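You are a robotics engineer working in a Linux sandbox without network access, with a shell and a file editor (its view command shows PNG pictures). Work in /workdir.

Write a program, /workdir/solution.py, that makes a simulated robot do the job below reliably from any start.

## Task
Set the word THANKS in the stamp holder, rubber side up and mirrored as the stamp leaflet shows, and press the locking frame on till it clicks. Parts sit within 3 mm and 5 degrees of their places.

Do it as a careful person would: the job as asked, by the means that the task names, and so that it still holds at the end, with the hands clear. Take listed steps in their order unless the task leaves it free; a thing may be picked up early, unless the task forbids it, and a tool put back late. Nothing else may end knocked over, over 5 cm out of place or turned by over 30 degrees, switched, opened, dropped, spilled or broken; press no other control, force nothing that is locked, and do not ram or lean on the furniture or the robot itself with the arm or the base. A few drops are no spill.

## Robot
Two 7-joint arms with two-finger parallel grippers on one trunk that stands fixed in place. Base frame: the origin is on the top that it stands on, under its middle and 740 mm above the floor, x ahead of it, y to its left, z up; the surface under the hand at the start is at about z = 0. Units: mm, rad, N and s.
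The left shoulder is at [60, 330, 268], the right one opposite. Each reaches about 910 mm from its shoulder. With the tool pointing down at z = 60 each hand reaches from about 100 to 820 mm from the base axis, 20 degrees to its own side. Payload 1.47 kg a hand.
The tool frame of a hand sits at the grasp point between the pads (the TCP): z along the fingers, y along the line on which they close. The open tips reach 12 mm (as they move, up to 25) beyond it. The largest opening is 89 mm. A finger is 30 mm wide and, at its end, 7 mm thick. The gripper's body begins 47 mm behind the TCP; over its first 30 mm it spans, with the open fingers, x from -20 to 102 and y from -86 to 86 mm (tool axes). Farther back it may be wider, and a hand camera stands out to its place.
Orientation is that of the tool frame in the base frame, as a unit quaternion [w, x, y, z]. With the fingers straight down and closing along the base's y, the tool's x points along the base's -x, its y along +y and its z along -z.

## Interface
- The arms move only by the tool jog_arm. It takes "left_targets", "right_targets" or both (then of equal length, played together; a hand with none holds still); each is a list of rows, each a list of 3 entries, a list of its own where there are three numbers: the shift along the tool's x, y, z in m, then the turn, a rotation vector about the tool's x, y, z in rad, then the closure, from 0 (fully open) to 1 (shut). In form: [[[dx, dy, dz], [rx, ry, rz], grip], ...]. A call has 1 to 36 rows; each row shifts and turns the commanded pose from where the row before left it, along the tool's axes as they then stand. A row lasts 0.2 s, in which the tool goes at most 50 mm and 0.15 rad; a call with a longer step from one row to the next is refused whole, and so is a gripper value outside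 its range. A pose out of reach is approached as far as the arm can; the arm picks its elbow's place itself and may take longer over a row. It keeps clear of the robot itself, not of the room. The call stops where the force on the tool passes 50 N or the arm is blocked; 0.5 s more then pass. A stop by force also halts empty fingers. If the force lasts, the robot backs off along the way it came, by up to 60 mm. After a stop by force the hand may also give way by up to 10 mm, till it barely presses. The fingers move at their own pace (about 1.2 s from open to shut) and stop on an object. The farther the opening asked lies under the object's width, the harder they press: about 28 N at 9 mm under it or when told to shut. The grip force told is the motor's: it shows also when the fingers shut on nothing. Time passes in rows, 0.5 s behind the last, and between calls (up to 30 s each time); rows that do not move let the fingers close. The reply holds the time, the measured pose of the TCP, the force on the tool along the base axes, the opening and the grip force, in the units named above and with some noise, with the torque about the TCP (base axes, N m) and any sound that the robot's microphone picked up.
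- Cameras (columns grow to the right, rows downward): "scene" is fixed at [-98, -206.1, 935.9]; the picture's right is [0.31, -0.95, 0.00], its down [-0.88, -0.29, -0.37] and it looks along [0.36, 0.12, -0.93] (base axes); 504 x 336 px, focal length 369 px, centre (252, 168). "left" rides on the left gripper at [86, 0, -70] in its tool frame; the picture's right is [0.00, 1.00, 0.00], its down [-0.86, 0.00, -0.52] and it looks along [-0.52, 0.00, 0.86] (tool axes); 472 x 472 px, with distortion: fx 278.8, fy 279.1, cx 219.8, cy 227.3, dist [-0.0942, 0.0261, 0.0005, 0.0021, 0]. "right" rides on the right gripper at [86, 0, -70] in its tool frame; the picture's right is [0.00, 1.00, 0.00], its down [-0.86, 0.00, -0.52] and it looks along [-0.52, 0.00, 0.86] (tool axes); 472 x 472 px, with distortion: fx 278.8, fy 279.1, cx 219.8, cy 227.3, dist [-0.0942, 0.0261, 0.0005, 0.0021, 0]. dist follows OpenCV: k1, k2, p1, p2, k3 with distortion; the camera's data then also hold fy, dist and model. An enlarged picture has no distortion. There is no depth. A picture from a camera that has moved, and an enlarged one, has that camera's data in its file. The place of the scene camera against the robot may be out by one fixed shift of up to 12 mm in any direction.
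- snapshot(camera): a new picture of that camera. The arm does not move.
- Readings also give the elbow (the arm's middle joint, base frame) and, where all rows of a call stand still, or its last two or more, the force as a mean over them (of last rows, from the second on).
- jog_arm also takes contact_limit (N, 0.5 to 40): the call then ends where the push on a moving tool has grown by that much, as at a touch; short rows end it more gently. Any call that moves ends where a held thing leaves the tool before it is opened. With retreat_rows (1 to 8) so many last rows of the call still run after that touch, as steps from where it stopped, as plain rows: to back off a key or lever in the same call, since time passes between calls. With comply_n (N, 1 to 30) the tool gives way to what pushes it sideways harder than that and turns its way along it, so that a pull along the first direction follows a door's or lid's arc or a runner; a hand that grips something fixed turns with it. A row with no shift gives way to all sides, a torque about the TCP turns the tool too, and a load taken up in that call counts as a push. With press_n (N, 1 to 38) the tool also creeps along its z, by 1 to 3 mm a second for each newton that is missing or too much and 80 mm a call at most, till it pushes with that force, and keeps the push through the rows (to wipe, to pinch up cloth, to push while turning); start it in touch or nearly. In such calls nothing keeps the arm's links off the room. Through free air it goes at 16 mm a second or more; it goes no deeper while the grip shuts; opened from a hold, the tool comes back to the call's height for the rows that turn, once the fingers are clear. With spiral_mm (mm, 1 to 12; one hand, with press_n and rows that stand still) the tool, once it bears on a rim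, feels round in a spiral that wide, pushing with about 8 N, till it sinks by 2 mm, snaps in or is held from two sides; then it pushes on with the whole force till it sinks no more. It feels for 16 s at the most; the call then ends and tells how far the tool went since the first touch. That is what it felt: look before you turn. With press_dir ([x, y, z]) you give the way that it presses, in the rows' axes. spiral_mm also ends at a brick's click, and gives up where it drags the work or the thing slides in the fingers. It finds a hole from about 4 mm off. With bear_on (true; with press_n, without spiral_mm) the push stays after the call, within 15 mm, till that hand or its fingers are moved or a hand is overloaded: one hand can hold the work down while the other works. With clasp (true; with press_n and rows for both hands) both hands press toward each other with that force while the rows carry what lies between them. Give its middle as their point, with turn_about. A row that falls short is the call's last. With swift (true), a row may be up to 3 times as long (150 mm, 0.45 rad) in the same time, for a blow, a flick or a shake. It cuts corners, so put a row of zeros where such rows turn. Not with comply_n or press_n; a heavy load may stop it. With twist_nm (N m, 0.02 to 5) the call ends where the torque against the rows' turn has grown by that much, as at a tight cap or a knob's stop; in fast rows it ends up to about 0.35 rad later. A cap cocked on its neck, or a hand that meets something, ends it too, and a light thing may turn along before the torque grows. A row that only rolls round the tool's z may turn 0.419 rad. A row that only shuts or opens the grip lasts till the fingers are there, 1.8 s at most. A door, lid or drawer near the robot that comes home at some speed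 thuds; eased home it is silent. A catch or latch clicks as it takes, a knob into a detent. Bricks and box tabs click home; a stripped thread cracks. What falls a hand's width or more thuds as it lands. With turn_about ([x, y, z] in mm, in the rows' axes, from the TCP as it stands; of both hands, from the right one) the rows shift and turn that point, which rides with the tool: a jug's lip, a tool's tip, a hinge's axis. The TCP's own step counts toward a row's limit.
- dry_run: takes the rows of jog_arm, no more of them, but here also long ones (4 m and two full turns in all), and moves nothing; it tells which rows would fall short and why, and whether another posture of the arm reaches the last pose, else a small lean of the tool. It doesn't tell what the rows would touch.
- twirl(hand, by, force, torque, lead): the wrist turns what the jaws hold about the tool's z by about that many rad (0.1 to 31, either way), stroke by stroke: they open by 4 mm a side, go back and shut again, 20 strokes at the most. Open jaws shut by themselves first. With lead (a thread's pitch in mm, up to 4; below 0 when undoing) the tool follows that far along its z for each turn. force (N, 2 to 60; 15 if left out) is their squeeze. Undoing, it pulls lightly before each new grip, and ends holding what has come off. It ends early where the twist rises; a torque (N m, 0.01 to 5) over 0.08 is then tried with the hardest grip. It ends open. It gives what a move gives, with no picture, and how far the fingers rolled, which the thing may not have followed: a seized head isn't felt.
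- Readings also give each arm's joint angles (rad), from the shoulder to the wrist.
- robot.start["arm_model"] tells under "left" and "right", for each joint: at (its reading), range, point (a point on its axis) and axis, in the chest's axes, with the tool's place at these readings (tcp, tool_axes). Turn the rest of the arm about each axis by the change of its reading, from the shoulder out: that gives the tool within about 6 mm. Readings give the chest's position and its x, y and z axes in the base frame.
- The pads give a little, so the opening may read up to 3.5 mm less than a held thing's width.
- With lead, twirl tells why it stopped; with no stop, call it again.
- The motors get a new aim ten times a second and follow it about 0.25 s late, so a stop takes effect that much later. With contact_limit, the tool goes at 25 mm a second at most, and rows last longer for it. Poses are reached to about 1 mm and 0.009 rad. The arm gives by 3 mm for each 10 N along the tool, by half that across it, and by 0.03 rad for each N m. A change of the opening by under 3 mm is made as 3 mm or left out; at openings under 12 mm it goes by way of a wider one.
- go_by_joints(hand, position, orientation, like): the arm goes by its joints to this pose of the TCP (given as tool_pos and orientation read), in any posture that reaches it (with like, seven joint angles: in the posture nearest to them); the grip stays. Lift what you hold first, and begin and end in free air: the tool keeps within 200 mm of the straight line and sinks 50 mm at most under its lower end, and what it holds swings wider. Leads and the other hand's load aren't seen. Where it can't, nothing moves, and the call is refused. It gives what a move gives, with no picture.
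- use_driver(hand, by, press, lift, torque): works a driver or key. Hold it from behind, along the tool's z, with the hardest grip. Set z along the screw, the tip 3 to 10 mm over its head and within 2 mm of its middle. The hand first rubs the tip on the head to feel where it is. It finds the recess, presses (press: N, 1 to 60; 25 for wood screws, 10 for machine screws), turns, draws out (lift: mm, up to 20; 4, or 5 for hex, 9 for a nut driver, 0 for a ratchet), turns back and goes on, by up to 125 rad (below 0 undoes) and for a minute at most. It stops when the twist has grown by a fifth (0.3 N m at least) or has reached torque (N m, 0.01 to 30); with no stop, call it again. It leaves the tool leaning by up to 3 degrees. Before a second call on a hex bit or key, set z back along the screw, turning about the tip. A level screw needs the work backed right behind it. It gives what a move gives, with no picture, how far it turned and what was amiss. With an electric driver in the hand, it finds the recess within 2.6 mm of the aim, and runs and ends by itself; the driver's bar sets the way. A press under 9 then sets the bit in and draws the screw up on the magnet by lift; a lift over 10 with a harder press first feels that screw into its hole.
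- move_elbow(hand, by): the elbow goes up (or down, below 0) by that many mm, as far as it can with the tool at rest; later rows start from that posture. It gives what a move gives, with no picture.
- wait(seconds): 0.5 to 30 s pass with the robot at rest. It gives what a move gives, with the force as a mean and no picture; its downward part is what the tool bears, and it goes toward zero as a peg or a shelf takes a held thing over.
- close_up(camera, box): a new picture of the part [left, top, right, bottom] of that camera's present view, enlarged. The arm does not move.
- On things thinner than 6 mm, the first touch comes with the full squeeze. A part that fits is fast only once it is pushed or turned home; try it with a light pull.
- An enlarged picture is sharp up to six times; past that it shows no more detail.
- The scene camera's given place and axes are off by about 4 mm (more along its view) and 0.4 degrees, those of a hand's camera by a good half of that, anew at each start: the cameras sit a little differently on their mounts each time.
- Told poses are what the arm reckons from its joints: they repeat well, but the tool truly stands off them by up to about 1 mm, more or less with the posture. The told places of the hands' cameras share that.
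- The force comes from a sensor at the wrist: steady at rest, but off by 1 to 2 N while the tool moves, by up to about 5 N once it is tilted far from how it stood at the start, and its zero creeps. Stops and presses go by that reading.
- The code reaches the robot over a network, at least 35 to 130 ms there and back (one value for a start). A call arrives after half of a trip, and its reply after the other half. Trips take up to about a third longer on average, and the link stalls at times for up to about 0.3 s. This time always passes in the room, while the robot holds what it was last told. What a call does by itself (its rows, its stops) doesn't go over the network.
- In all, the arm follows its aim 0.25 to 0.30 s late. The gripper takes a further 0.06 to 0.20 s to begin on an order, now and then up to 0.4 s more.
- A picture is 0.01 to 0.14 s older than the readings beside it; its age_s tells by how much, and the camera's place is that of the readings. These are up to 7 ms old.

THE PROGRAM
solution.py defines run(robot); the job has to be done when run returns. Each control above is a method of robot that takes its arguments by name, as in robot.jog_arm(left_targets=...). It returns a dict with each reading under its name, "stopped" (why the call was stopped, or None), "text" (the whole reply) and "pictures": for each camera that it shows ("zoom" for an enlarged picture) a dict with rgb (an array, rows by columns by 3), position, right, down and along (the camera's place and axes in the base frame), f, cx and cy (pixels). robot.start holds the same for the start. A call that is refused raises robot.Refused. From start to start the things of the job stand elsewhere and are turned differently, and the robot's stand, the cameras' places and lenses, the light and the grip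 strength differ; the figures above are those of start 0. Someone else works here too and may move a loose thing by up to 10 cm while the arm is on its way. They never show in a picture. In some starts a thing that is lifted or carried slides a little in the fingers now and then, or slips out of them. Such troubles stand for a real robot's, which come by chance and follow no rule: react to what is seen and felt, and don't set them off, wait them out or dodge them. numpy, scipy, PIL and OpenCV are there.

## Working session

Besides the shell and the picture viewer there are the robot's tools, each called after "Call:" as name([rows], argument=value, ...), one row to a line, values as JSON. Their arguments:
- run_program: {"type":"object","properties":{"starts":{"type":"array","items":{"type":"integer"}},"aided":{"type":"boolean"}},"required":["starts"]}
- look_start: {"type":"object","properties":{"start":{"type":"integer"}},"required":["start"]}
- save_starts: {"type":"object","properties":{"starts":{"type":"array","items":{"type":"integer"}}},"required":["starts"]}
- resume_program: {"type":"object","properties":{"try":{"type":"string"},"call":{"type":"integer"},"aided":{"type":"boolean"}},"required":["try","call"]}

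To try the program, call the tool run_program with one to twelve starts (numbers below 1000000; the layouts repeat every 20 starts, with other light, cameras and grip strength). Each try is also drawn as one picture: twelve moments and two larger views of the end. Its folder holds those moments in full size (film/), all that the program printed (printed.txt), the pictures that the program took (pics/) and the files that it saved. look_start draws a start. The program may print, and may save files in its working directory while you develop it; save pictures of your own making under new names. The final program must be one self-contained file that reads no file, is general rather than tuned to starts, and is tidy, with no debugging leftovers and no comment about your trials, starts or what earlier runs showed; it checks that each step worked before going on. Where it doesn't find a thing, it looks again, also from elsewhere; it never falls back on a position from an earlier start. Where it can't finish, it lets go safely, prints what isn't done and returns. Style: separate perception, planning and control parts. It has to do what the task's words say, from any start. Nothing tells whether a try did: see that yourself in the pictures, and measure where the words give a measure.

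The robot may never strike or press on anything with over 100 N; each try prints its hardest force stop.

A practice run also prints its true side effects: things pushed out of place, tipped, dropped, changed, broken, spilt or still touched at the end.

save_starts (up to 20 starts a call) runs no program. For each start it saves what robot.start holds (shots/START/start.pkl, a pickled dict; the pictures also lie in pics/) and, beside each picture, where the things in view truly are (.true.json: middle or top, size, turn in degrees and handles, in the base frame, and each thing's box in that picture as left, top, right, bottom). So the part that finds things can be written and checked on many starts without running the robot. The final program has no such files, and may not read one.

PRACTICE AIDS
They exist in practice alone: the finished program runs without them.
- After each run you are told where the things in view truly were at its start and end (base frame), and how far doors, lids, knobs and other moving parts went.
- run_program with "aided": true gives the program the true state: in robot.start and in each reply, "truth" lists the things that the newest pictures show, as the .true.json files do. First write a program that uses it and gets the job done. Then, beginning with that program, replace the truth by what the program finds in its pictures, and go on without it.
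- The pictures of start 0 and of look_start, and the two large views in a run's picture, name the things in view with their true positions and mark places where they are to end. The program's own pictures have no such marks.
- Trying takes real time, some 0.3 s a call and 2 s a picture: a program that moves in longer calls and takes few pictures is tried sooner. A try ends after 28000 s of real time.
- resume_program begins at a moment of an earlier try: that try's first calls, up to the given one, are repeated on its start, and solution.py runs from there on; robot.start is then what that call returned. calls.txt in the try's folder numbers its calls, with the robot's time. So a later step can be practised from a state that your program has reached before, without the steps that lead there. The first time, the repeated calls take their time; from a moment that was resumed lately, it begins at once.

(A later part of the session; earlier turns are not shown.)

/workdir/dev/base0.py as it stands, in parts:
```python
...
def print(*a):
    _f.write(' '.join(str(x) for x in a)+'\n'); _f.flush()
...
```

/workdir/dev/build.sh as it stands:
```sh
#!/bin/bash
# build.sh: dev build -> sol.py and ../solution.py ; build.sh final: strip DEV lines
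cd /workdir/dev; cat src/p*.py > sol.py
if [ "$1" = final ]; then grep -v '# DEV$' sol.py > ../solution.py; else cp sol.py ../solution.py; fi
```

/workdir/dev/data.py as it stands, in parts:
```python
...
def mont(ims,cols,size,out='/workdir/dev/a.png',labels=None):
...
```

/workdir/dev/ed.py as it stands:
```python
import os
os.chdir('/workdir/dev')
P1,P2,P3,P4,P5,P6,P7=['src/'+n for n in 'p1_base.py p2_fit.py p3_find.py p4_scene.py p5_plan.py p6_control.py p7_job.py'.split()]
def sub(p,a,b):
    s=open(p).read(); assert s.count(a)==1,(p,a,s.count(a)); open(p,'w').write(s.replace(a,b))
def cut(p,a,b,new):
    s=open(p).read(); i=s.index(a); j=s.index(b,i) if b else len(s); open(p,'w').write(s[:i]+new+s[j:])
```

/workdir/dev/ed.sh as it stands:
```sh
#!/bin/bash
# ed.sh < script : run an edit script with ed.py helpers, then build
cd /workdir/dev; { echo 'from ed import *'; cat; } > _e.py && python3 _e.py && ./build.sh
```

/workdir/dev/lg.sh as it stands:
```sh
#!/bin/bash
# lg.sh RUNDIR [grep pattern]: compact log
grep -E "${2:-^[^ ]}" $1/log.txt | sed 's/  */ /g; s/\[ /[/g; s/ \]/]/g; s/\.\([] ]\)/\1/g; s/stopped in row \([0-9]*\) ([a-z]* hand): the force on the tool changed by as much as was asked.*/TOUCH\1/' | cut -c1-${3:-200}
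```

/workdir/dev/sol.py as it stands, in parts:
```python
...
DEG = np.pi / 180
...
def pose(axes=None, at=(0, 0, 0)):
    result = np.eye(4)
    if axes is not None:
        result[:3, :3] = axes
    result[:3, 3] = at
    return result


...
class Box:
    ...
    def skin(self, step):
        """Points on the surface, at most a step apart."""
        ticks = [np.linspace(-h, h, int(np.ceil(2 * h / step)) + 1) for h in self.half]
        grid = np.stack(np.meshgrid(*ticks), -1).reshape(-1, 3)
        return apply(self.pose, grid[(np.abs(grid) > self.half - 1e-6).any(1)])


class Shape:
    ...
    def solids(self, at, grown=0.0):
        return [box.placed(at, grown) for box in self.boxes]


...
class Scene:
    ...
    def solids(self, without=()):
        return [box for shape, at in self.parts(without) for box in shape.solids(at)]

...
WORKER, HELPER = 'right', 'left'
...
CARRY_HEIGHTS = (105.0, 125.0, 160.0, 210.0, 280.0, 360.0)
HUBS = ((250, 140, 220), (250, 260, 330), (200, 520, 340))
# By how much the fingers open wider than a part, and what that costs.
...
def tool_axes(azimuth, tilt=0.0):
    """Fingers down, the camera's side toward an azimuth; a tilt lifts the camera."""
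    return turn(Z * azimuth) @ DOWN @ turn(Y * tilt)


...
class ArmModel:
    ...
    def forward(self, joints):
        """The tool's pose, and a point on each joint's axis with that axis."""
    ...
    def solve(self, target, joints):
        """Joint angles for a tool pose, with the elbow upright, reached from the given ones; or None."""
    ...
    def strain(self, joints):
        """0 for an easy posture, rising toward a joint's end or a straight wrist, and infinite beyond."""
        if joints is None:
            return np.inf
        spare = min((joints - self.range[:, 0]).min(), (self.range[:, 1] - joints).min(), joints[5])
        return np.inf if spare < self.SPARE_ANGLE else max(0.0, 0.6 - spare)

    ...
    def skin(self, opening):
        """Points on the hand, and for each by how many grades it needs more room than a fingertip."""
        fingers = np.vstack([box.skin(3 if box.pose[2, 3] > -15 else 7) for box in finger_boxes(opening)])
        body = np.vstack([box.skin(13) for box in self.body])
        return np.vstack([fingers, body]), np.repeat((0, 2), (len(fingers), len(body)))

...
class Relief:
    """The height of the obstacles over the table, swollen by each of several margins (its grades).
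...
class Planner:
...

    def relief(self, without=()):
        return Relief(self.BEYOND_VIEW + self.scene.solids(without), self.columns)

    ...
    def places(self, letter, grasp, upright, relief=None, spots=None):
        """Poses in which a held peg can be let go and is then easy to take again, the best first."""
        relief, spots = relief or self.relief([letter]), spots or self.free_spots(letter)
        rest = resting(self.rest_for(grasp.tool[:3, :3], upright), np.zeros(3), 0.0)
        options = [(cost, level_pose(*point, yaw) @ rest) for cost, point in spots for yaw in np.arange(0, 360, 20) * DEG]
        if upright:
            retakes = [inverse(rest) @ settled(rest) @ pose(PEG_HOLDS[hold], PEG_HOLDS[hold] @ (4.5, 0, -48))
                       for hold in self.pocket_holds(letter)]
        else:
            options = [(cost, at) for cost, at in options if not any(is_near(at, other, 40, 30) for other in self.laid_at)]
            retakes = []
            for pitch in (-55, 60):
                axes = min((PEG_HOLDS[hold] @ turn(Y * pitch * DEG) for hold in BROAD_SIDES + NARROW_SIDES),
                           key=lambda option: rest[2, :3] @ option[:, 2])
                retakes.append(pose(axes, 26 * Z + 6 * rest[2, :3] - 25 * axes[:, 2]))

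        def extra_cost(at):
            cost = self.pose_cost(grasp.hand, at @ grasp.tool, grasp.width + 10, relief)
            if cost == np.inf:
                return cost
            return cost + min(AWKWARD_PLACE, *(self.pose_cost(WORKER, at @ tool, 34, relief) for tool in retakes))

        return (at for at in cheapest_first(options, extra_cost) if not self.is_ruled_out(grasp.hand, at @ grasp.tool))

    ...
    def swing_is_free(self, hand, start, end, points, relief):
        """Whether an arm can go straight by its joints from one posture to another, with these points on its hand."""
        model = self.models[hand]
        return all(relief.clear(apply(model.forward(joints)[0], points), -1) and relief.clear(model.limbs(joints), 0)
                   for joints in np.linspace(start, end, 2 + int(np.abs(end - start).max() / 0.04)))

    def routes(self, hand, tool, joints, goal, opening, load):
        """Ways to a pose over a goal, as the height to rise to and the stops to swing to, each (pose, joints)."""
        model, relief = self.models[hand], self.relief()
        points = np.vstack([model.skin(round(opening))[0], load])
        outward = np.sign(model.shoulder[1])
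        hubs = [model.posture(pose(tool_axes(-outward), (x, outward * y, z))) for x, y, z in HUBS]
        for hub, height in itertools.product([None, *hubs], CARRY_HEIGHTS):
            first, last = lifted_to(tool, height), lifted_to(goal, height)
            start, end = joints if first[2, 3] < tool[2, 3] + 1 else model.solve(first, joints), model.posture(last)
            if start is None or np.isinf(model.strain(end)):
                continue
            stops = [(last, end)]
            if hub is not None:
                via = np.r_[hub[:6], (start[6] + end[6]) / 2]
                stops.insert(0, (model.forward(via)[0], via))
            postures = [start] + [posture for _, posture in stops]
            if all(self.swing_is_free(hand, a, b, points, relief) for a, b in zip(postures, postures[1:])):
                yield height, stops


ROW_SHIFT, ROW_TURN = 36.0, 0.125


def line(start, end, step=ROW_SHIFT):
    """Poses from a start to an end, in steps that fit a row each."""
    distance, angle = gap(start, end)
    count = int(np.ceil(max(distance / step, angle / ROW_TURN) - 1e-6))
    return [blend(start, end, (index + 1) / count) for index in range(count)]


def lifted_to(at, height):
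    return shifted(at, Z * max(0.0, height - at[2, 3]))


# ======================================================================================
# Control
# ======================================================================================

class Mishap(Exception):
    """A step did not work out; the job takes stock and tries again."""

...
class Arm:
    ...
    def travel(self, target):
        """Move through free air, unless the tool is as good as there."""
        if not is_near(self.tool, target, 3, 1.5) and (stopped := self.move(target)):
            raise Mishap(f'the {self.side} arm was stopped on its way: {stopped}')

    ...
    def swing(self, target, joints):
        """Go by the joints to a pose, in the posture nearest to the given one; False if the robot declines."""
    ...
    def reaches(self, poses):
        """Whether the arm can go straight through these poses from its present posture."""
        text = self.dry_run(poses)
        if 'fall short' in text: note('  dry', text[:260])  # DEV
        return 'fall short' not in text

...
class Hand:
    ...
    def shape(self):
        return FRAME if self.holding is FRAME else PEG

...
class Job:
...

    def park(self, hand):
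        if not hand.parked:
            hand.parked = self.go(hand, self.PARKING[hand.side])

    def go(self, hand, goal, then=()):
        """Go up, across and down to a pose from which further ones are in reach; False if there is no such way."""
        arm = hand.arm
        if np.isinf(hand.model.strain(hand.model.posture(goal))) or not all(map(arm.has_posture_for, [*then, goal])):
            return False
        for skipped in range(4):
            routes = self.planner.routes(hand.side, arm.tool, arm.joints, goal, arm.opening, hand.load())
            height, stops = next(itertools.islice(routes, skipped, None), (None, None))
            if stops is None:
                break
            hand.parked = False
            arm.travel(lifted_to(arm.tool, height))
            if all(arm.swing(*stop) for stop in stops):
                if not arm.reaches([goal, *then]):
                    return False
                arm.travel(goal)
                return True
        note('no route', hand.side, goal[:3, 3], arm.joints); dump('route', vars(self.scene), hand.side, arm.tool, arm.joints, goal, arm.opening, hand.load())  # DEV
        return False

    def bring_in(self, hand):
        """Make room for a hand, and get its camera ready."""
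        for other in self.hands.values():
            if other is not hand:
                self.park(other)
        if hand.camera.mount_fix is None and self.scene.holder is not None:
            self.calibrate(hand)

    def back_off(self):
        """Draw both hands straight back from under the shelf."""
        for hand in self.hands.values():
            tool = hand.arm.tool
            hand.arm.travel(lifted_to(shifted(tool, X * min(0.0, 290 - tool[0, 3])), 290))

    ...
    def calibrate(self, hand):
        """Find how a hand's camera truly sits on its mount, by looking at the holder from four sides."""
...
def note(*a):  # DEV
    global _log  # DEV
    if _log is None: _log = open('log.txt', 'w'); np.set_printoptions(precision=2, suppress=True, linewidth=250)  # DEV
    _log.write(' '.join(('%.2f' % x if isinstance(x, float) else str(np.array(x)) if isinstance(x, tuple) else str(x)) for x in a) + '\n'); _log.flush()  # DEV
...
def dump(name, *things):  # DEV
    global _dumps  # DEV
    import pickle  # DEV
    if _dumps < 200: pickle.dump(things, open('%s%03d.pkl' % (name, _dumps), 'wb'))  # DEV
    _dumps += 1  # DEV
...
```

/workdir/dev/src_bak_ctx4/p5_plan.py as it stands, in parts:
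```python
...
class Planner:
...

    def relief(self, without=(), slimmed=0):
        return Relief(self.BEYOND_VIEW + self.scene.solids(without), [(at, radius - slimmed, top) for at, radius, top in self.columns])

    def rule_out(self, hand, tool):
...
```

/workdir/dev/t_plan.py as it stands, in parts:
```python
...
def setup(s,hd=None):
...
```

```bash
cd /workdir/dev && ./ed.sh <<'E'
sub(P5,'''    def relief(self, without=()):
        return Relief(self.BEYOND_VIEW + self.scene.solids(without), self.columns)''','''    def relief(self, without=(), slimmed=0):
        columns = [(middle, radius - slimmed, top) for middle, radius, top in self.columns]
        return Relief(self.BEYOND_VIEW + self.scene.solids(without), columns)''')
sub(P5,"HUBS = ((250, 140, 220), (250, 260, 330), (200, 520, 340))","# Places in free air by which an arm may go, with y counted toward its own side.\nHUBS = ((260, -40, 200), (250, 140, 220), (250, 260, 330), (270, 420, 230), (170, 560, 300))")
cut(P5,"    def routes(self","ROW_SHIFT, ROW_TURN",'''    def routes(self, hand, tool, joints, goal, opening, load):
        """Ways to a pose over a goal, the shortest first, as lists of (pose, joints).

        The first pose lies straight over the tool; from there the arm swings by its joints.
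        """
        model, relief = self.models[hand], self.relief(slimmed=12)
        points, outward = np.vstack([model.skin(round(opening))[0], load]), np.sign(model.shoulder[1])
        stops = []

        def add(at, posture):
            if posture is None or not self.swing_is_free(hand, posture, posture, points, relief):
                return []
            stops.append((at, posture))
            return [len(stops) - 1]

        def above(at):
            return [lifted_to(at, height) for height in sorted({max(at[2, 3], height) for height in CARRY_HEIGHTS})]

        @functools.cache
        def is_free(a, b):
            return self.swing_is_free(hand, stops[a][1], stops[b][1], points, relief)

        def length(path):
            swings = sum(0.5 + np.abs(stops[a][1] - stops[b][1]).max() for a, b in zip(path, path[1:]))
            return swings + 0.005 * (stops[path[0]][0][2, 3] + stops[path[-1]][0][2, 3])

        starts = [stop for at in above(tool) for stop in add(at, model.solve(at, joints))]
        ends = [stop for at in above(goal) if np.isfinite(model.strain(end := model.posture(at))) for stop in add(at, end)]
        hubs = []
        for x, y, z in HUBS * bool(ends):
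            for roll in (joints[6], stops[ends[0]][1][6]):
                posture = np.r_[model.posture(pose(tool_axes(-outward), (x, outward * y, z)))[:6], roll]
                hubs += add(model.forward(posture)[0], posture)
        for count in range(3):
            paths = [(start, *via, end) for start in starts for via in itertools.permutations(hubs, count) for end in ends]
            for path in sorted(paths, key=length):
                if all(map(is_free, path, path[1:])):
                    yield [stops[stop] for stop in path]


''')
sub(P5,"for cost, point in spots for yaw in np.arange(0, 360, 20) * DEG]","for cost, point in spots for yaw in np.arange(0, 360, 20) * DEG\n                   if grasp.hand == WORKER or point[1] > 0]")
cut(P7,"    def park(self, hand):","    def back_off",'''    def park(self, hand):
        if not hand.parked and not self.go(hand, self.PARKING[hand.side]):
            raise Mishap(f'the {hand.side} arm found no way to its parking place')
        hand.parked = True

    def go(self, hand, goal, then=()):
        """Go up, across and down to a pose from which further ones are in reach; False if there is no such way."""
        arm = hand.arm
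        if np.isinf(hand.model.strain(hand.model.posture(goal))) or not all(map(arm.has_posture_for, [*then, goal])):
            return False
        for skipped in (0, 1, 7, 40):
            routes = self.planner.routes(hand.side, arm.tool, arm.joints, goal, arm.opening, hand.load())
            if (route := next(itertools.islice(routes, skipped, None), None)) is None:
                break
            hand.parked = False
            arm.travel(route[0][0])
            if all(arm.swing(*stop) for stop in route[1:]):
                if not arm.reaches([goal, *then]):
                    return False
                arm.travel(goal)
                return True
        note('no route', hand.side, goal[:3, 3], arm.joints); dump('route', vars(self.scene), hand.side, arm.tool, arm.joints, goal, arm.opening, hand.load())  # DEV
        return False

    def bring_in(self, hand):
        """Make room for a hand, and get its camera ready."""
        for other in self.hands.values():
            if other is not hand:
                self.park(other)
        if hand.camera.mount_fix is None and self.scene.holder is not None:
            self.calibrate(hand)

''')
E
cat > t14.py <<'E'
from t_plan import *
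seen=set()
for r in sys.argv[1:]:
  sc,P,st=setup(int(r.split('start')[-1])%20)
  for f in sorted(glob.glob('/workdir/runs/'+r+'/route*.pkl'))[:6]:
    v,side,tool,joints,goal,op,load=pickle.load(open(f,'rb')); vars(sc).update(v)
    k=(side,*np.round(goal[:3,3]/20),*np.round(joints,1))
    if k in seen: continue
    seen.add(k); t0=time.time()
    r_=next(P.routes(side,tool,joints,goal,op,load),None)
    print(r,side,tool[:3,3],goal[:3,3],r_ and [a[:3,3].round() for a,_ in r_],'%.2f'%(time.time()-t0))
E
timeout 200 python3 t14.py 025_start11 025_start7 025_start14 025_start3 | sed 's/array//g' | cut -c1-220
```

```text
025_start11 right [ 56.2 100.5  89.7] [204.1 -95.4  90.4] [([ 56., 100., 105.]), ([204., -95., 105.])] 0.24
025_start11 left [ 267.2 -227.5   90.2] [-110.  660.  330.] [([ 267., -228.,  160.]), ([270., 420., 230.]), ([-110.,  660.,  330.])] 0.39
025_start11 right [ 329.6 -449.5  249.8] [ 269.7 -232.4   89.6] [([ 330., -450.,  250.]), ([ 270., -232.,  105.])] 0.11
025_start11 right [ 329.6 -449.5  249.8] [ 268.8 -231.9   91.9] [([ 330., -450.,  250.]), ([ 269., -232.,  105.])] 0.11
025_start7 right [289.4 115.  101.7] [277.5 322.9  76.3] [([289., 115., 105.]), ([277., 323., 125.])] 0.13
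025_start7 right [208.9  17.4 124.4] [ 83.1 -33.7  88. ] [([209.,  17., 124.]), ([ 83., -34., 105.])] 0.09
025_start7 right [208.9  17.4 124.4] [ 79.5 -36.9  92.4] [([209.,  17., 124.]), ([ 80., -37., 105.])] 0.09
025_start14 right [ 82.5 -49.1 279.7] [307.8 -90.8  91.7] [([ 82., -49., 280.]), ([ 250., -140.,  220.]), ([308., -91., 105.])] 0.23
025_start14 right [ 82.5 -49.1 279.7] [246.2 -91.8  91.7] [([ 82., -49., 280.]), ([ 250., -140.,  220.]), ([246., -92., 105.])] 0.21
025_start3 right [222.2 124.8 209.6] [235.6  43.1  98.5] [([222., 125., 210.]), ([236.,  43., 105.])] 0.13
025_start3 right [222.2 124.8 209.6] [315.6 162.3  98.5] [([222., 125., 210.]), ([316., 162., 105.])] 0.13
```

Call:
run_program(starts=[31,21,22,28,33,35,37,38,39], aided=true)

```text
start 31: the program ran to its end; ended at 808 s after 864 calls; force stops 0; side effects: none; picture: runs/026_start31/film.png
truly, at the start (base frame, mm): pink letter peg middle [206.0, 192.0, 28.0], turned 14.0 degrees; yellow letter peg middle [288.0, -112.0, 28.0], turned -58.0 degrees; green letter peg middle [73.0, 144.0, 11.0], turned -37.0 degrees; blue letter peg middle [263.0, 174.0, 28.0], turned 105.0 degrees; orange letter peg middle [60.0, 102.0, 11.0], turned 117.0 degrees; purple letter peg middle [77.0, -5.0, 10.0], turned -163.0 degrees; locking frame middle [295.0, 50.0, 18.0], turned -88.0 degrees; stamp leaflet middle [475.0, 34.0, 133.0], turned -87.0 degrees; stamp holder middle [209.0, 50.0, 21.0], turned -90.0 degrees; stamp project board middle [227.0, 50.0, 14.0], turned -90.0 degrees; purple scrapbook album middle [517.0, 625.0, 48.0], turned -95.0 degrees; grey scrapbook album middle [517.0, 625.0, 16.0], turned -87.0 degrees
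truly, at the end (base frame, mm): pink letter peg middle [210.0, -6.0, 38.0], turned -90.0 degrees; yellow letter peg middle [210.0, 17.0, 38.0], turned -90.0 degrees; green letter peg middle [210.0, 40.0, 38.0], turned -90.0 degrees; blue letter peg middle [210.0, 63.0, 38.0], turned 90.0 degrees; orange letter peg middle [210.0, 86.0, 38.0], turned -90.0 degrees; purple letter peg middle [210.0, 109.0, 38.0], turned 90.0 degrees; locking frame middle [210.0, 52.0, 30.0], turned -90.0 degrees; red twine spool middle [577.0, -480.0, 40.0], turned 90.0 degrees
the fingers shut to 0.0 mm
The word is set and the frame has clicked on.

start 21: the program ran to its end; ended at 252 s after 240 calls; force stops 0; side effects: none; picture: runs/026_start21/film.png
truly, at the start (base frame, mm): pink letter peg middle [248.0, 56.0, 28.0], turned 174.0 degrees; yellow letter peg middle [399.0, -41.0, 28.0], turned -9.0 degrees; green letter peg middle [223.0, 162.0, 28.0], turned 153.0 degrees; blue letter peg middle [218.0, 213.0, 28.0], turned -35.0 degrees; orange letter peg middle [343.0, 296.0, 28.0], turned 84.0 degrees; purple letter peg middle [321.0, -78.0, 28.0], turned -85.0 degrees; locking frame middle [395.0, 100.0, 18.0], turned -88.0 degrees; stamp leaflet middle [564.0, -8.0, 133.0], turned -91.0 degrees; stamp holder middle [309.0, 100.0, 21.0], turned -90.0 degrees; stamp project board middle [327.0, 100.0, 14.0], turned -90.0 degrees; purple scrapbook album middle [617.0, 675.0, 48.0], turned -95.0 degrees; grey scrapbook album middle [617.0, 675.0, 16.0], turned -87.0 degrees
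truly, at the end (base frame, mm): pink letter peg middle [248.0, 56.0, 28.0], turned 174.0 degrees; yellow letter peg middle [399.0, -41.0, 28.0], turned -9.0 degrees; green letter peg middle [223.0, 162.0, 28.0], turned 153.0 degrees; blue letter peg middle [218.0, 213.0, 28.0], turned -35.0 degrees; orange letter peg middle [343.0, 296.0, 28.0], turned 84.0 degrees; purple letter peg middle [321.0, -78.0, 28.0], turned -85.0 degrees; locking frame middle [395.0, 100.0, 18.0], turned -88.0 degrees; red twine spool middle [677.0, -430.0, 40.0], turned 90.0 degrees
the board, the leaflet or the holder was not found
the board, the leaflet or the holder was not found
the board, the leaflet or the holder was not found
the board, the leaflet or the holder was not found
the board, the leaflet or the holder was not found
the board, the leaflet or the holder was not found
the board, the leaflet or the holder was not found
the board, the leaflet or the holder was not found
the board, the leaflet or the holder was not found
the board, the leaflet or the holder was not found
Not done: these letters are not set: T, H, A, N, K, S.
Not done: the frame has not clicked on.

start 22: the program ran to its end; ended at 496 s after 468 calls; force stops 0; side effects: none; picture: runs/026_start22/film.png
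truly, at the start (base frame, mm): pink letter peg middle [238.0, 131.0, 28.0], turned -51.0 degrees; yellow letter peg middle [424.0, -136.0, 28.0], turned 131.0 degrees; green letter peg middle [174.0, -141.0, 11.0], turned -112.0 degrees; blue letter peg middle [240.0, 27.0, 28.0], turned -30.0 degrees; orange letter peg middle [177.0, -7.0, 10.0], turned -78.0 degrees; purple letter peg middle [223.0, -95.0, 28.0], turned -51.0 degrees; locking frame middle [395.0, 0.0, 18.0], turned -88.0 degrees; stamp leaflet middle [567.0, -59.0, 133.0], turned -91.0 degrees; stamp holder middle [309.0, 0.0, 21.0], turned -90.0 degrees; stamp project board middle [327.0, 0.0, 14.0], turned -90.0 degrees
truly, at the end (base frame, mm): pink letter peg middle [310.0, -56.0, 38.0], turned -91.0 degrees; yellow letter peg middle [310.0, -33.0, 38.0], turned -90.0 degrees; green letter peg middle [310.0, -10.0, 38.0], turned -90.0 degrees; blue letter peg middle [310.0, 13.0, 38.0], turned -90.0 degrees; orange letter peg middle [310.0, 36.0, 38.0], turned -90.0 degrees; purple letter peg middle [310.0, 59.0, 38.0], turned -90.0 degrees; locking frame middle [310.0, 1.0, 30.0], turned -90.0 degrees; red twine spool middle [677.0, -530.0, 40.0], turned 90.0 degrees
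The word is set and the frame has clicked on.

start 28: the program ran to its end; ended at 542 s after 531 calls; force stops 0; side effects: none; picture: runs/026_start28/film.png
truly, at the start (base frame, mm): pink letter peg middle [217.0, 92.0, 28.0], turned 82.0 degrees; yellow letter peg middle [347.0, -319.0, 18.0], turned -150.0 degrees; green letter peg middle [324.0, 89.0, 28.0], turned 147.0 degrees; blue letter peg middle [170.0, -85.0, 10.0], turned -92.0 degrees; orange letter peg middle [168.0, -158.0, 11.0], turned 98.0 degrees; purple letter peg middle [249.0, -19.0, 28.0], turned -160.0 degrees; locking frame middle [383.0, -40.0, 18.0], turned 91.0 degrees; stamp leaflet middle [567.0, -53.0, 133.0], turned -92.0 degrees; stamp holder middle [309.0, -50.0, 21.0], turned -90.0 degrees; stamp project board middle [327.0, -50.0, 14.0], turned -90.0 degrees; purple scrapbook album middle [617.0, 525.0, 48.0], turned -95.0 degrees
truly, at the end (base frame, mm): pink letter peg middle [310.0, -106.0, 38.0], turned -90.0 degrees; yellow letter peg middle [310.0, -83.0, 38.0], turned -90.0 degrees; green letter peg middle [309.0, -60.0, 38.0], turned -90.0 degrees; blue letter peg middle [310.0, -37.0, 38.0], turned -90.0 degrees; orange letter peg middle [310.0, -14.0, 38.0], turned -90.0 degrees; purple letter peg middle [310.0, 10.0, 38.0], turned -90.0 degrees; locking frame middle [310.0, -49.0, 30.0], turned 90.0 degrees; red twine spool middle [677.0, -580.0, 40.0], turned 90.0 degrees
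The word is set and the frame has clicked on.

start 33: the program ran to its end; ended at 781 s after 935 calls; force stops 0; side effects: none; picture: runs/026_start33/film.png
truly, at the start (base frame, mm): pink letter peg middle [248.0, 244.0, 28.0], turned 177.0 degrees; yellow letter peg middle [437.0, -126.0, 28.0], turned 102.0 degrees; green letter peg middle [165.0, -38.0, 10.0], turned 57.0 degrees; blue letter peg middle [250.0, 70.0, 28.0], turned 84.0 degrees; orange letter peg middle [252.0, -31.0, 28.0], turned 164.0 degrees; purple letter peg middle [184.0, 168.0, 10.0], turned -56.0 degrees; locking frame middle [395.0, 50.0, 18.0], turned -88.0 degrees; stamp holder middle [309.0, 50.0, 21.0], turned -90.0 degrees; stamp leaflet middle [585.0, 72.0, 133.0], turned -96.0 degrees; stamp project board middle [327.0, 50.0, 14.0], turned -90.0 degrees; purple scrapbook album middle [617.0, 625.0, 48.0], turned -95.0 degrees
truly, at the end (base frame, mm): pink letter peg middle [309.0, -8.0, 38.0], turned -90.0 degrees; yellow letter peg middle [309.0, 15.0, 38.0], turned 90.0 degrees; green letter peg middle [309.0, 39.0, 38.0], turned -90.0 degrees; blue letter peg middle [309.0, 62.0, 38.0], turned 90.0 degrees; orange letter peg middle [374.0, -106.0, 21.0], turned 66.0 degrees; purple letter peg middle [184.0, 168.0, 10.0], turned -56.0 degrees; locking frame middle [395.0, 50.0, 18.0], turned -88.0 degrees; stamp holder middle [309.0, 50.0, 21.0], turned -90.0 degrees; stamp project board middle [327.0, 50.0, 14.0], turned -90.0 degrees; stamp leaflet middle [585.0, 72.0, 133.0], turned -96.0 degrees
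the right arm found no way to its parking place
the board, the leaflet or the holder was not found
the board, the leaflet or the holder was not found
the board, the leaflet or the holder was not found
the board, the leaflet or the holder was not found
Stopped: the right arm found no way to its parking place.
Not done: these letters are not set: K, S.
Not done: the frame has not clicked on.

start 35: the program ran to its end; ended at 459 s after 441 calls; force stops 0; side effects: none; picture: runs/026_start35/film.png
truly, at the start (base frame, mm): pink letter peg middle [266.0, 68.0, 28.0], turned -145.0 degrees; yellow letter peg middle [376.0, -290.0, 28.0], turned 89.0 degrees; green letter peg middle [320.0, 11.0, 28.0], turned 24.0 degrees; blue letter peg middle [167.0, -210.0, 10.0], turned -68.0 degrees; orange letter peg middle [222.0, 89.0, 28.0], turned -115.0 degrees; purple letter peg middle [253.0, -168.0, 28.0], turned 160.0 degrees; locking frame middle [395.0, -100.0, 18.0], turned -88.0 degrees; stamp holder middle [309.0, -100.0, 21.0], turned -90.0 degrees; stamp project board middle [327.0, -100.0, 14.0], turned -90.0 degrees; stamp leaflet middle [580.0, -17.0, 133.0], turned -84.0 degrees
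truly, at the end (base frame, mm): pink letter peg middle [310.0, -156.0, 38.0], turned -90.0 degrees; yellow letter peg middle [310.0, -133.0, 38.0], turned 90.0 degrees; green letter peg middle [310.0, -110.0, 38.0], turned -90.0 degrees; blue letter peg middle [310.0, -87.0, 38.0], turned -90.0 degrees; orange letter peg middle [310.0, -64.0, 38.0], turned -90.0 degrees; purple letter peg middle [310.0, -40.0, 38.0], turned -90.0 degrees; locking frame middle [310.0, -99.0, 30.0], turned -90.0 degrees; stamp holder middle [310.0, -99.0, 21.0], turned -90.0 degrees; stamp project board middle [327.0, -100.0, 14.0], turned -90.0 degrees; red twine spool middle [677.0, -630.0, 40.0], turned 90.0 degrees
The word is set and the frame has clicked on.

start 37: the program ran to its end; ended at 506 s after 481 calls; force stops 0; side effects: none; picture: runs/026_start37/film.png
truly, at the start (base frame, mm): pink letter peg middle [296.0, 177.0, 28.0], turned 82.0 degrees; yellow letter peg middle [392.0, -133.0, 28.0], turned 27.0 degrees; green letter peg middle [253.0, -110.0, 28.0], turned 175.0 degrees; blue letter peg middle [256.0, 111.0, 28.0], turned 153.0 degrees; orange letter peg middle [223.0, 25.0, 28.0], turned -113.0 degrees; purple letter peg middle [168.0, -129.0, 11.0], turned -83.0 degrees; locking frame middle [395.0, 50.0, 18.0], turned -88.0 degrees; stamp holder middle [309.0, 50.0, 21.0], turned -90.0 degrees; stamp project board middle [327.0, 50.0, 14.0], turned -90.0 degrees; stamp leaflet middle [569.0, -26.0, 133.0], turned -88.0 degrees
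truly, at the end (base frame, mm): pink letter peg middle [310.0, -6.0, 38.0], turned -90.0 degrees; yellow letter peg middle [310.0, 17.0, 38.0], turned 90.0 degrees; green letter peg middle [309.0, 40.0, 38.0], turned -90.0 degrees; blue letter peg middle [310.0, 63.0, 38.0], turned 90.0 degrees; orange letter peg middle [310.0, 86.0, 38.0], turned -90.0 degrees; purple letter peg middle [310.0, 110.0, 38.0], turned -90.0 degrees; locking frame middle [310.0, 52.0, 30.0], turned -90.0 degrees; red twine spool middle [677.0, -480.0, 40.0], turned 90.0 degrees
the T is no longer where it was
The word is set and the frame has clicked on.

start 38: the program ran to its end; ended at 253 s after 240 calls; force stops 0; side effects: none; picture: runs/026_start38/film.png
truly, at the start (base frame, mm): pink letter peg middle [219.0, -33.0, 28.0], turned 49.0 degrees; yellow letter peg middle [385.0, -164.0, 28.0], turned 90.0 degrees; green letter peg middle [169.0, 106.0, 10.0], turned 67.0 degrees; blue letter peg middle [246.0, 187.0, 28.0], turned -69.0 degrees; orange letter peg middle [268.0, -128.0, 28.0], turned 46.0 degrees; purple letter peg middle [335.0, -117.0, 28.0], turned -160.0 degrees; locking frame middle [401.0, 12.0, 18.0], turned -71.0 degrees; stamp leaflet middle [588.0, 42.0, 133.0], turned -84.0 degrees; stamp holder middle [309.0, 0.0, 21.0], turned -90.0 degrees; stamp project board middle [327.0, 0.0, 14.0], turned -90.0 degrees
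truly, at the end (base frame, mm): pink letter peg middle [219.0, -33.0, 28.0], turned 49.0 degrees; yellow letter peg middle [385.0, -164.0, 28.0], turned 90.0 degrees; green letter peg middle [169.0, 106.0, 10.0], turned 67.0 degrees; blue letter peg middle [246.0, 187.0, 28.0], turned -69.0 degrees; orange letter peg middle [268.0, -128.0, 28.0], turned 46.0 degrees; purple letter peg middle [335.0, -117.0, 28.0], turned -160.0 degrees; locking frame middle [401.0, 12.0, 18.0], turned -71.0 degrees; red twine spool middle [677.0, -530.0, 40.0], turned 90.0 degrees
the board, the leaflet or the holder was not found
the board, the leaflet or the holder was not found
the board, the leaflet or the holder was not found
the board, the leaflet or the holder was not found
the board, the leaflet or the holder was not found
the board, the leaflet or the holder was not found
the board, the leaflet or the holder was not found
the board, the leaflet or the holder was not found
the board, the leaflet or the holder was not found
the board, the leaflet or the holder was not found
Not done: these letters are not set: T, H, A, N, K, S.
Not done: the frame has not clicked on.

start 39: the program ran to its end; ended at 246 s after 241 calls; force stops 0; side effects: none; picture: runs/026_start39/film.png
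truly, at the start (base frame, mm): pink letter peg middle [262.0, 147.0, 28.0], turned 83.0 degrees; yellow letter peg middle [416.0, -192.0, 28.0], turned -97.0 degrees; green letter peg middle [322.0, -139.0, 28.0], turned -87.0 degrees; blue letter peg middle [299.0, 131.0, 28.0], turned -3.0 degrees; orange letter peg middle [232.0, 75.0, 28.0], turned -164.0 degrees; purple letter peg middle [256.0, -164.0, 28.0], turned -161.0 degrees; locking frame middle [395.0, 0.0, 18.0], turned -88.0 degrees; stamp leaflet middle [584.0, 32.0, 133.0], turned -85.0 degrees; stamp holder middle [309.0, 0.0, 21.0], turned -90.0 degrees; stamp project board middle [327.0, 0.0, 14.0], turned -90.0 degrees
truly, at the end (base frame, mm): pink letter peg middle [262.0, 147.0, 28.0], turned 83.0 degrees; yellow letter peg middle [416.0, -192.0, 28.0], turned -97.0 degrees; green letter peg middle [322.0, -139.0, 28.0], turned -87.0 degrees; blue letter peg middle [299.0, 131.0, 28.0], turned -3.0 degrees; orange letter peg middle [232.0, 75.0, 28.0], turned -164.0 degrees; purple letter peg middle [256.0, -164.0, 28.0], turned -161.0 degrees; locking frame middle [395.0, 0.0, 18.0], turned -88.0 degrees; red twine spool middle [677.0, -530.0, 40.0], turned 90.0 degrees
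the board, the leaflet or the holder was not found
the board, the leaflet or the holder was not found
the board, the leaflet or the holder was not found
the board, the leaflet or the holder was not found
the board, the leaflet or the holder was not found
the board, the leaflet or the holder was not found
the board, the leaflet or the holder was not found
the board, the leaflet or the holder was not found
the board, the leaflet or the holder was not found
the board, the leaflet or the holder was not found
Not done: these letters are not set: T, H, A, N, K, S.
Not done: the frame has not clicked on.
```

```bash
cd /workdir; for s in 21 38 39; do echo == $s; dev/lg.sh runs/026_start$s '^[^ ]|dry|decl|snap' 200 | head -14; done
```

```text
== 21
bar True 0.81 [311.24 102.87 32]
 snap 0
holder False [312.19 102.16 10] [0 -0 -90.11] 0.76 464
bar False 0.85 [399.12 102.69 26]
 snap 1
frame [398.99 103.04 10] [0 -0 -88.13] 0.91 545
bar True 0.85 [311.17 100.87 32]
 snap 2
holder False [312.16 100.25 10] [0 -0 -90.09] 0.71 464
bar True 0.87 [313.17 99.69 32]
 snap 3
holder False [311.35 99.08 10] [0 -0 -90.14] 0.70 275
MISHAP the board, the leaflet or the holder was not found
bar True 0.81 [311.73 102.5 32]
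== 38
bar True 0.82 [308.41 1.48 32]
 snap 0
holder False [310.1 1.32 10] [0 -0 -89.71] 0.71 464
bar False 0.75 [402.94 14.28 26]
 snap 1
frame [403.31 12.42 10] [0 -0 -70.88] 0.92 533
bar True 0.86 [310.48 -0.44 32]
 snap 2
holder False [311.11 -0.12 10] [0 -0 -89.46] 0.61 464
bar True 0.73 [318.17 5.26 32]
 snap 3
holder False [309.01 4.31 10] [0 -0 -89.59] 0.95 22
MISHAP the board, the leaflet or the holder was not found
bar True 0.81 [308.04 1.3 32]
== 39
bar True 0.86 [311.99 2.37 32]
 snap 0
holder False [313.07 2.46 10] [0 -0 -90.4] 0.76 464
bar False 0.89 [400 2.05 26]
 snap 1
frame [399.83 1.22 10] [0 -0 -88.35] 0.93 533
bar True 0.87 [311.92 0.37 32]
 snap 2
holder False [312.06 0.62 10] [0 -0 -90.38] 0.76 464
bar True 0.72 [317.21 8.17 32]
 snap 3
holder False [313.85 0.28 10] [0 -0 -90.56] 1.00 20
MISHAP the board, the leaflet or the holder was not found
bar True 0.86 [311.71 2.38 32]
```

```bash
cd /workdir && python3 -c "
import sys; sys.path.insert(0,'dev')
from data import *
ims=[cv2.imread(f'runs/026_start{s}/snap00{k}.jpg')[:,:,::-1] for s,k in ((21,0),(38,0),(38,2),(39,0))]
print([i.shape for i in ims]); mont([i[i.shape[0]//3:2*i.shape[0]//3] for i in ims],1,900)"
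```

```text
[(472, 472, 3), (472, 472, 3), (472, 472, 3), (472, 472, 3)]
```

View /workdir/dev/a.png

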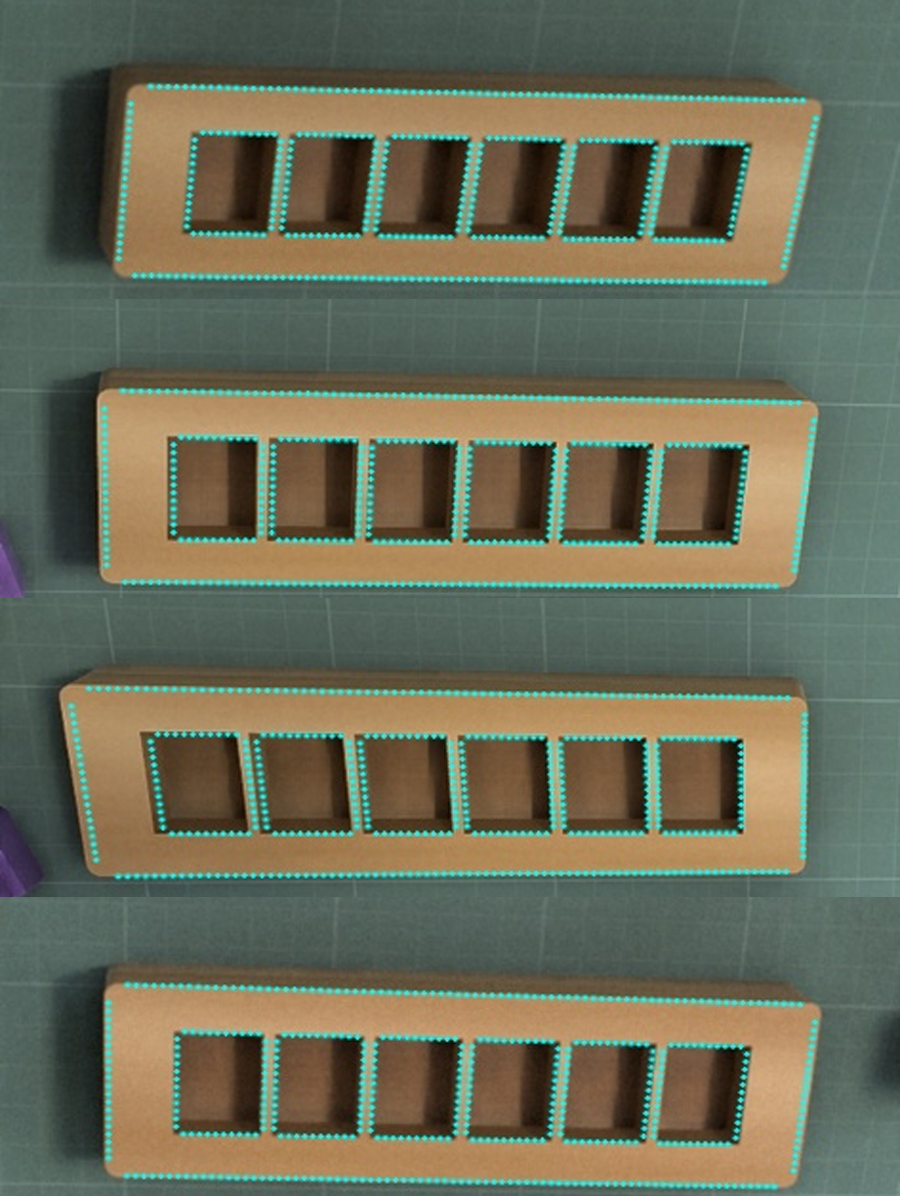

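```bash
cd /workdir && dev/lg.sh runs/026_start33 '^(hover|set down|MISHAP|PLUNGE|PUSH|no route|held|survey)' 170 | tail -n +22 | uniq | awk '/no route/{if(n++>5)next}1' | head -50; grep -c 'out of reach' runs/026_start33/log.txt
```

```text
held [0.01 0.12 0.01] [-0.18 0.08 -0.1] 0.93 145
held [0 0.01 -0] [-0.03 0.01 -0.07] 0.88 147
PLUNGE [0 0] [-0.03 -0 -0.16]
hover N insert right tip [4.5 0 24.8] tool z [0 0 -1] [251 69.03 10] [0.38 0] 0.91
held [0.04 0.13 0.38] [-0.06 0.15 0.11] 0.93 162
held [-0.02 0.04 0.03] [-0.06 0.01 -0.09] 0.95 163
held [-0.01 -0 -0] [0 -0.03 0.02] 0.91 161
PLUNGE [0 0] [0.18 -0.08 0.12]
hover K insert right tip [-4.5 -0 24.8] tool z [-0 0 -1] [253.01 -32.17 10] [0.56 0] 0.96
held [-0.3 0.98 0.49] [-0.15 -0.59 -179.92] 0.66 152
held [0.04 -0.01 -0.08] [-0.13 -0.11 -0.08] 0.67 154
set down stand [346 -96 10]
held [-0.03 -0.04 3.37] [-0.21 -1.05 -179.86] 0.93 165
hover K insert right tip [-4.5 -0 24.8] tool z [-0 -0 -1] [346.01 -98 10] [2 0] 0.91
held [0.17 0.35 -0.06] [-0.62 -0.21 179.94] 0.71 156
held [-0.01 0.05 -0.04] [-0.38 -0.04 -0.24] 0.66 154
set down stand [346 -96 10]
held [-0.03 -0 0.13] [0.41 -0.08 -179.64] 0.89 152
hover K insert right tip [-4.5 -0 24.8] tool z [-0 0 -1] [345.89 -97.77 10] [1.78 0] 0.88
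held [0.47 0.42 0.55] [0.18 0.43 179.87] 0.72 162
held [-0.03 0.05 -0.02] [0.01 -0.05 -0.02] 0.68 162
set down stand [346 -96 10]
held [-0.04 -0.04 0.12] [-0.33 -0.35 -179.7] 0.89 158
hover K insert right tip [-4.5 -0 24.8] tool z [-0 -0 -1] [346.42 -97.42 10] [1.48 0] 0.89
held [-0.15 0.26 0.01] [-0.76 0.56 179.95] 0.71 156
held [-0.03 0.05 -0.03] [-0.17 -0.03 -0.18] 0.71 161
set down stand [346 -96 10]
held [0.05 -0.07 0] [1.15 -1.05 -179.62] 0.90 149
hover K insert right tip [-4.5 -0 24.8] tool z [-0 0 -1] [346.83 -96.82 10] [1.17 0] 0.92
held [-0.2 0.48 -0.16] [-0.63 1.04 179.71] 0.71 158
held [-0.19 0.06 0.12] [-0.19 -0.1 -0.1] 0.68 162
set down stand [346 -96 10]
held [0.14 -0.02 -0.03] [0.38 -1.84 -179.79] 0.90 156
no route right [349.45 -98.89 114.8] [2.54 -1.75 -1.1 2.39 -1.34 2.08 -3.04]
no route right [351.57 -100.67 114.29] [2.54 -1.75 -1.1 2.39 -1.34 2.08 -3.04]
no route right [353.39 -102.2 111.56] [2.54 -1.75 -1.1 2.39 -1.34 2.08 -3.04]
no route right [351.17 -100.34 108.31] [2.54 -1.75 -1.1 2.39 -1.34 2.08 -3.04]
no route right [355.28 -103.78 110.61] [2.54 -1.75 -1.1 2.39 -1.34 2.08 -3.04]
no route right [349.59 -99.01 115.33] [2.54 -1.75 -1.1 2.39 -1.34 2.08 -3.04]
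MISHAP the right arm found no way to its parking place
MISHAP the board, the leaflet or the holder was not found
MISHAP the board, the leaflet or the holder was not found
MISHAP the board, the leaflet or the holder was not found
MISHAP the board, the leaflet or the holder was not found
235
```

```bash
cd /workdir && n=$(grep -n 'no route right' runs/026_start33/log.txt | head -1 | cut -d: -f1); sed -n "$((n-17)),$((n))p" runs/026_start33/log.txt | sed 's/  */ /g' | cut -c1-250; grep -n -B1 -- '-179.92' runs/026_start33/log.txt | head -3
```

```text
 jog r 1 {} [150.6 -41.7 89.9] q [ 1.27 -0.34 0.03 2.84 -0.12 0.61 -1.9 ] F [0.6, -0.1, 0.0] op 32.00 None 
 peg A [(np.float64(1.83), 0.92, 89), (np.float64(1.82), 0.92, 89), (np.float64(1.47), 0.61, 89)]
hover A stand right tip [ 0.18 0. 31.34] tool z [ 0.09 0.01 -1. ] [182.98 -35.71 10. ] [0.18 0. ] 0.92
 snap 20
 jog r 1 {} [149.1 -41.1 76.1] q [ 1.27 -0.29 0.04 2.85 -0.13 0.55 -1.89] F [0.4, -0.2, -0.3] op 32.00 None 
 jog r 9 {'contact_limit': 5} [149.6 -40.7 35.1] q [ 1.23 -0.13 0.06 2.87 -0.2 0.37 -1.83] F [0.7, -0.3, 0.0] op 32.00 None 
 jog r 1 {} [149.6 -40.7 35.1] q [ 1.23 -0.13 0.06 2.87 -0.2 0.37 -1.83] F [0.6, -0.2, 0.0] op 17.90 None 
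 jog r 3 {} [150.1 -40.2 90.3] q [ 1.27 -0.34 0.04 2.84 -0.12 0.61 -1.9 ] F [0.7, -0.1, 0.1] op 17.90 None 
 snap 21
held [ 0.29 -0.75 0.63] [-0.1 0.16 -0.07] 0.89 130
 jog r 4 {} [149.9 -41.3 209.4] q [ 1.31 -0.6 0.01 2.64 -0.09 1.07 -1.94] F [0.3, -0.2, 0.0] op 17.90 None 
 declined go_by_joints was refused: it found no way there; nothing moved
 declined go_by_joints was refused: it found no way there; nothing moved
 declined go_by_joints was refused: it found no way there; nothing moved
 jog r 2 {} [150. -40.7 280.4] q [ 1.31 -0.64 0.02 2.46 -0.08 1.29 -1.96] F [0.7, -0.1, -0.1] op 17.90 None 
 swing r [260.7 40.4 199.6] q [ 1.08 -0.13 -0. 2.27 -0. 1. -1.94] [ 0. 0. -0. 0. -0. -0. 0.] None 
 declined go_by_joints was refused: it found no way there; nothing moved
no route right [386.48 191.17 97.96] [ 1.08 -0.13 -0. 2.27 -0. 1. -1.94]
238-  snap 38
239:held [-0.3   0.98  0.49] [  -0.15   -0.59 -179.92] 0.66 152
```

```bash
cd /workdir && n=$(grep -n 'no route right .*2.54 -1.75' runs/026_start33/log.txt | head -1 | cut -d: -f1); sed -n "$((n-22)),$((n))p" runs/026_start33/log.txt | sed 's/  */ /g' | cut -c1-230; python3 -c "
import sys; sys.path.insert(0,'dev')
from data import *
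mont([cv2.imread(f'runs/026_start33/snap0{k}.jpg')[:,:,::-1] for k in (37,38)],2,472)"
```

```text
 jog r 3 {} [ 349.7 -100.5 114.7] q [ 0.44 -0.15 0.23 2.56 0.05 0.73 1.33] F [0.2, -0.1, -0.6] op 17.90 None 
 snap 58
held [-0.2 0.48 -0.16] [ -0.63 1.04 179.71] 0.71 158
 swing r [309.8 79.9 125.1] q [ 1.01 0.16 0.02 2.16 -0.02 0.81 2.61] [-0.02 -0. 0.02 -0. -0.01 -0. -0. ] None 
 jog r 1 {} [309.7 77.8 114.7] q [ 1.01 0.18 0.02 2.18 -0.02 0.78 2.62] F [0.2, 0.2, -0.3] op 17.90 None 
 snap 59
held [-0.19 0.06 0.12] [-0.19 -0.1 -0.1 ] 0.68 162
 snap 60
holder False [309.95 48.82 9.91] [ -0.07 0.05 -89.98] 1.00 214
room -0.52 1.00
 jog r 1 {} [309.4 77.6 125. ] q [ 1. 0.16 0.02 2.17 -0.02 0.81 2.62] F [0.1, 0.3, -0.3] op 17.90 None 
 swing r [342.9 -92. 125.7] q [ 0.7 -0.16 0. 2.54 -0. 0.78 -1.74] [ 0. 0. -0. -0. -0. 0. 0.01] None 
 jog r 1 {} [342.8 -92.6 105.2] q [ 0.7 -0.12 0. 2.56 -0. 0.71 -1.75] F [0.1, 0.3, -0.4] op 17.90 None 
set down stand [346. -96. 10.]
 snap 61
held [ 0.14 -0.02 -0.03] [ 0.38 -1.84 -179.79] 0.90 156
 jog r 26 {} [347.6 -99.3 102.5] q [ 2.45 -2.01 -1.18 2.44 -1.59 2.16 -3.06] F [0.5, 0.1, -0.6] op 17.90 None right hand out of reach, approached as far as the arm can: row 20 (row 20: joint 2, 7 at its end (1 is at the shoulder);
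 jog r 8 {'contact_limit': 5} [347.7 -98.2 102.4] q [ 2.46 -2.01 -1.18 2.44 -1.59 2.16 -3.06] F [0.6, 0.1, -0.5] op 17.90 None right hand out of reach, approached as far as the arm can: row 1 (row 1: joint 2, 7 at its end (1 is at
 jog r 27 {'contact_limit': 4} [321.7 -86.9 99.6] q [ 2.55 -2.02 -1.17 2.46 -1.58 2.22 -3.06] F [0.5, -0.1, -0.5] op 17.90 None 
 jog r 1 {} [321.9 -87.1 100.5] q [ 2.55 -2.02 -1.17 2.46 -1.58 2.22 -3.06] F [0.3, -0.1, -0.2] op 28.20 None 
 jog r 3 {} [321.5 -86.8 154.5] q [ 2.54 -1.75 -1.1 2.39 -1.34 2.08 -3.04] F [0.4, 0.0, -0.3] op 28.20 None 
 jog r 1 {} [321.4 -86.7 154.5] q [ 2.54 -1.75 -1.1 2.39 -1.34 2.08 -3.04] F [0.4, -0.1, -0.3] op 32.00 None 
no route right [349.45 -98.89 114.8 ] [ 2.54 -1.75 -1.1 2.39 -1.34 2.08 -3.04]
```

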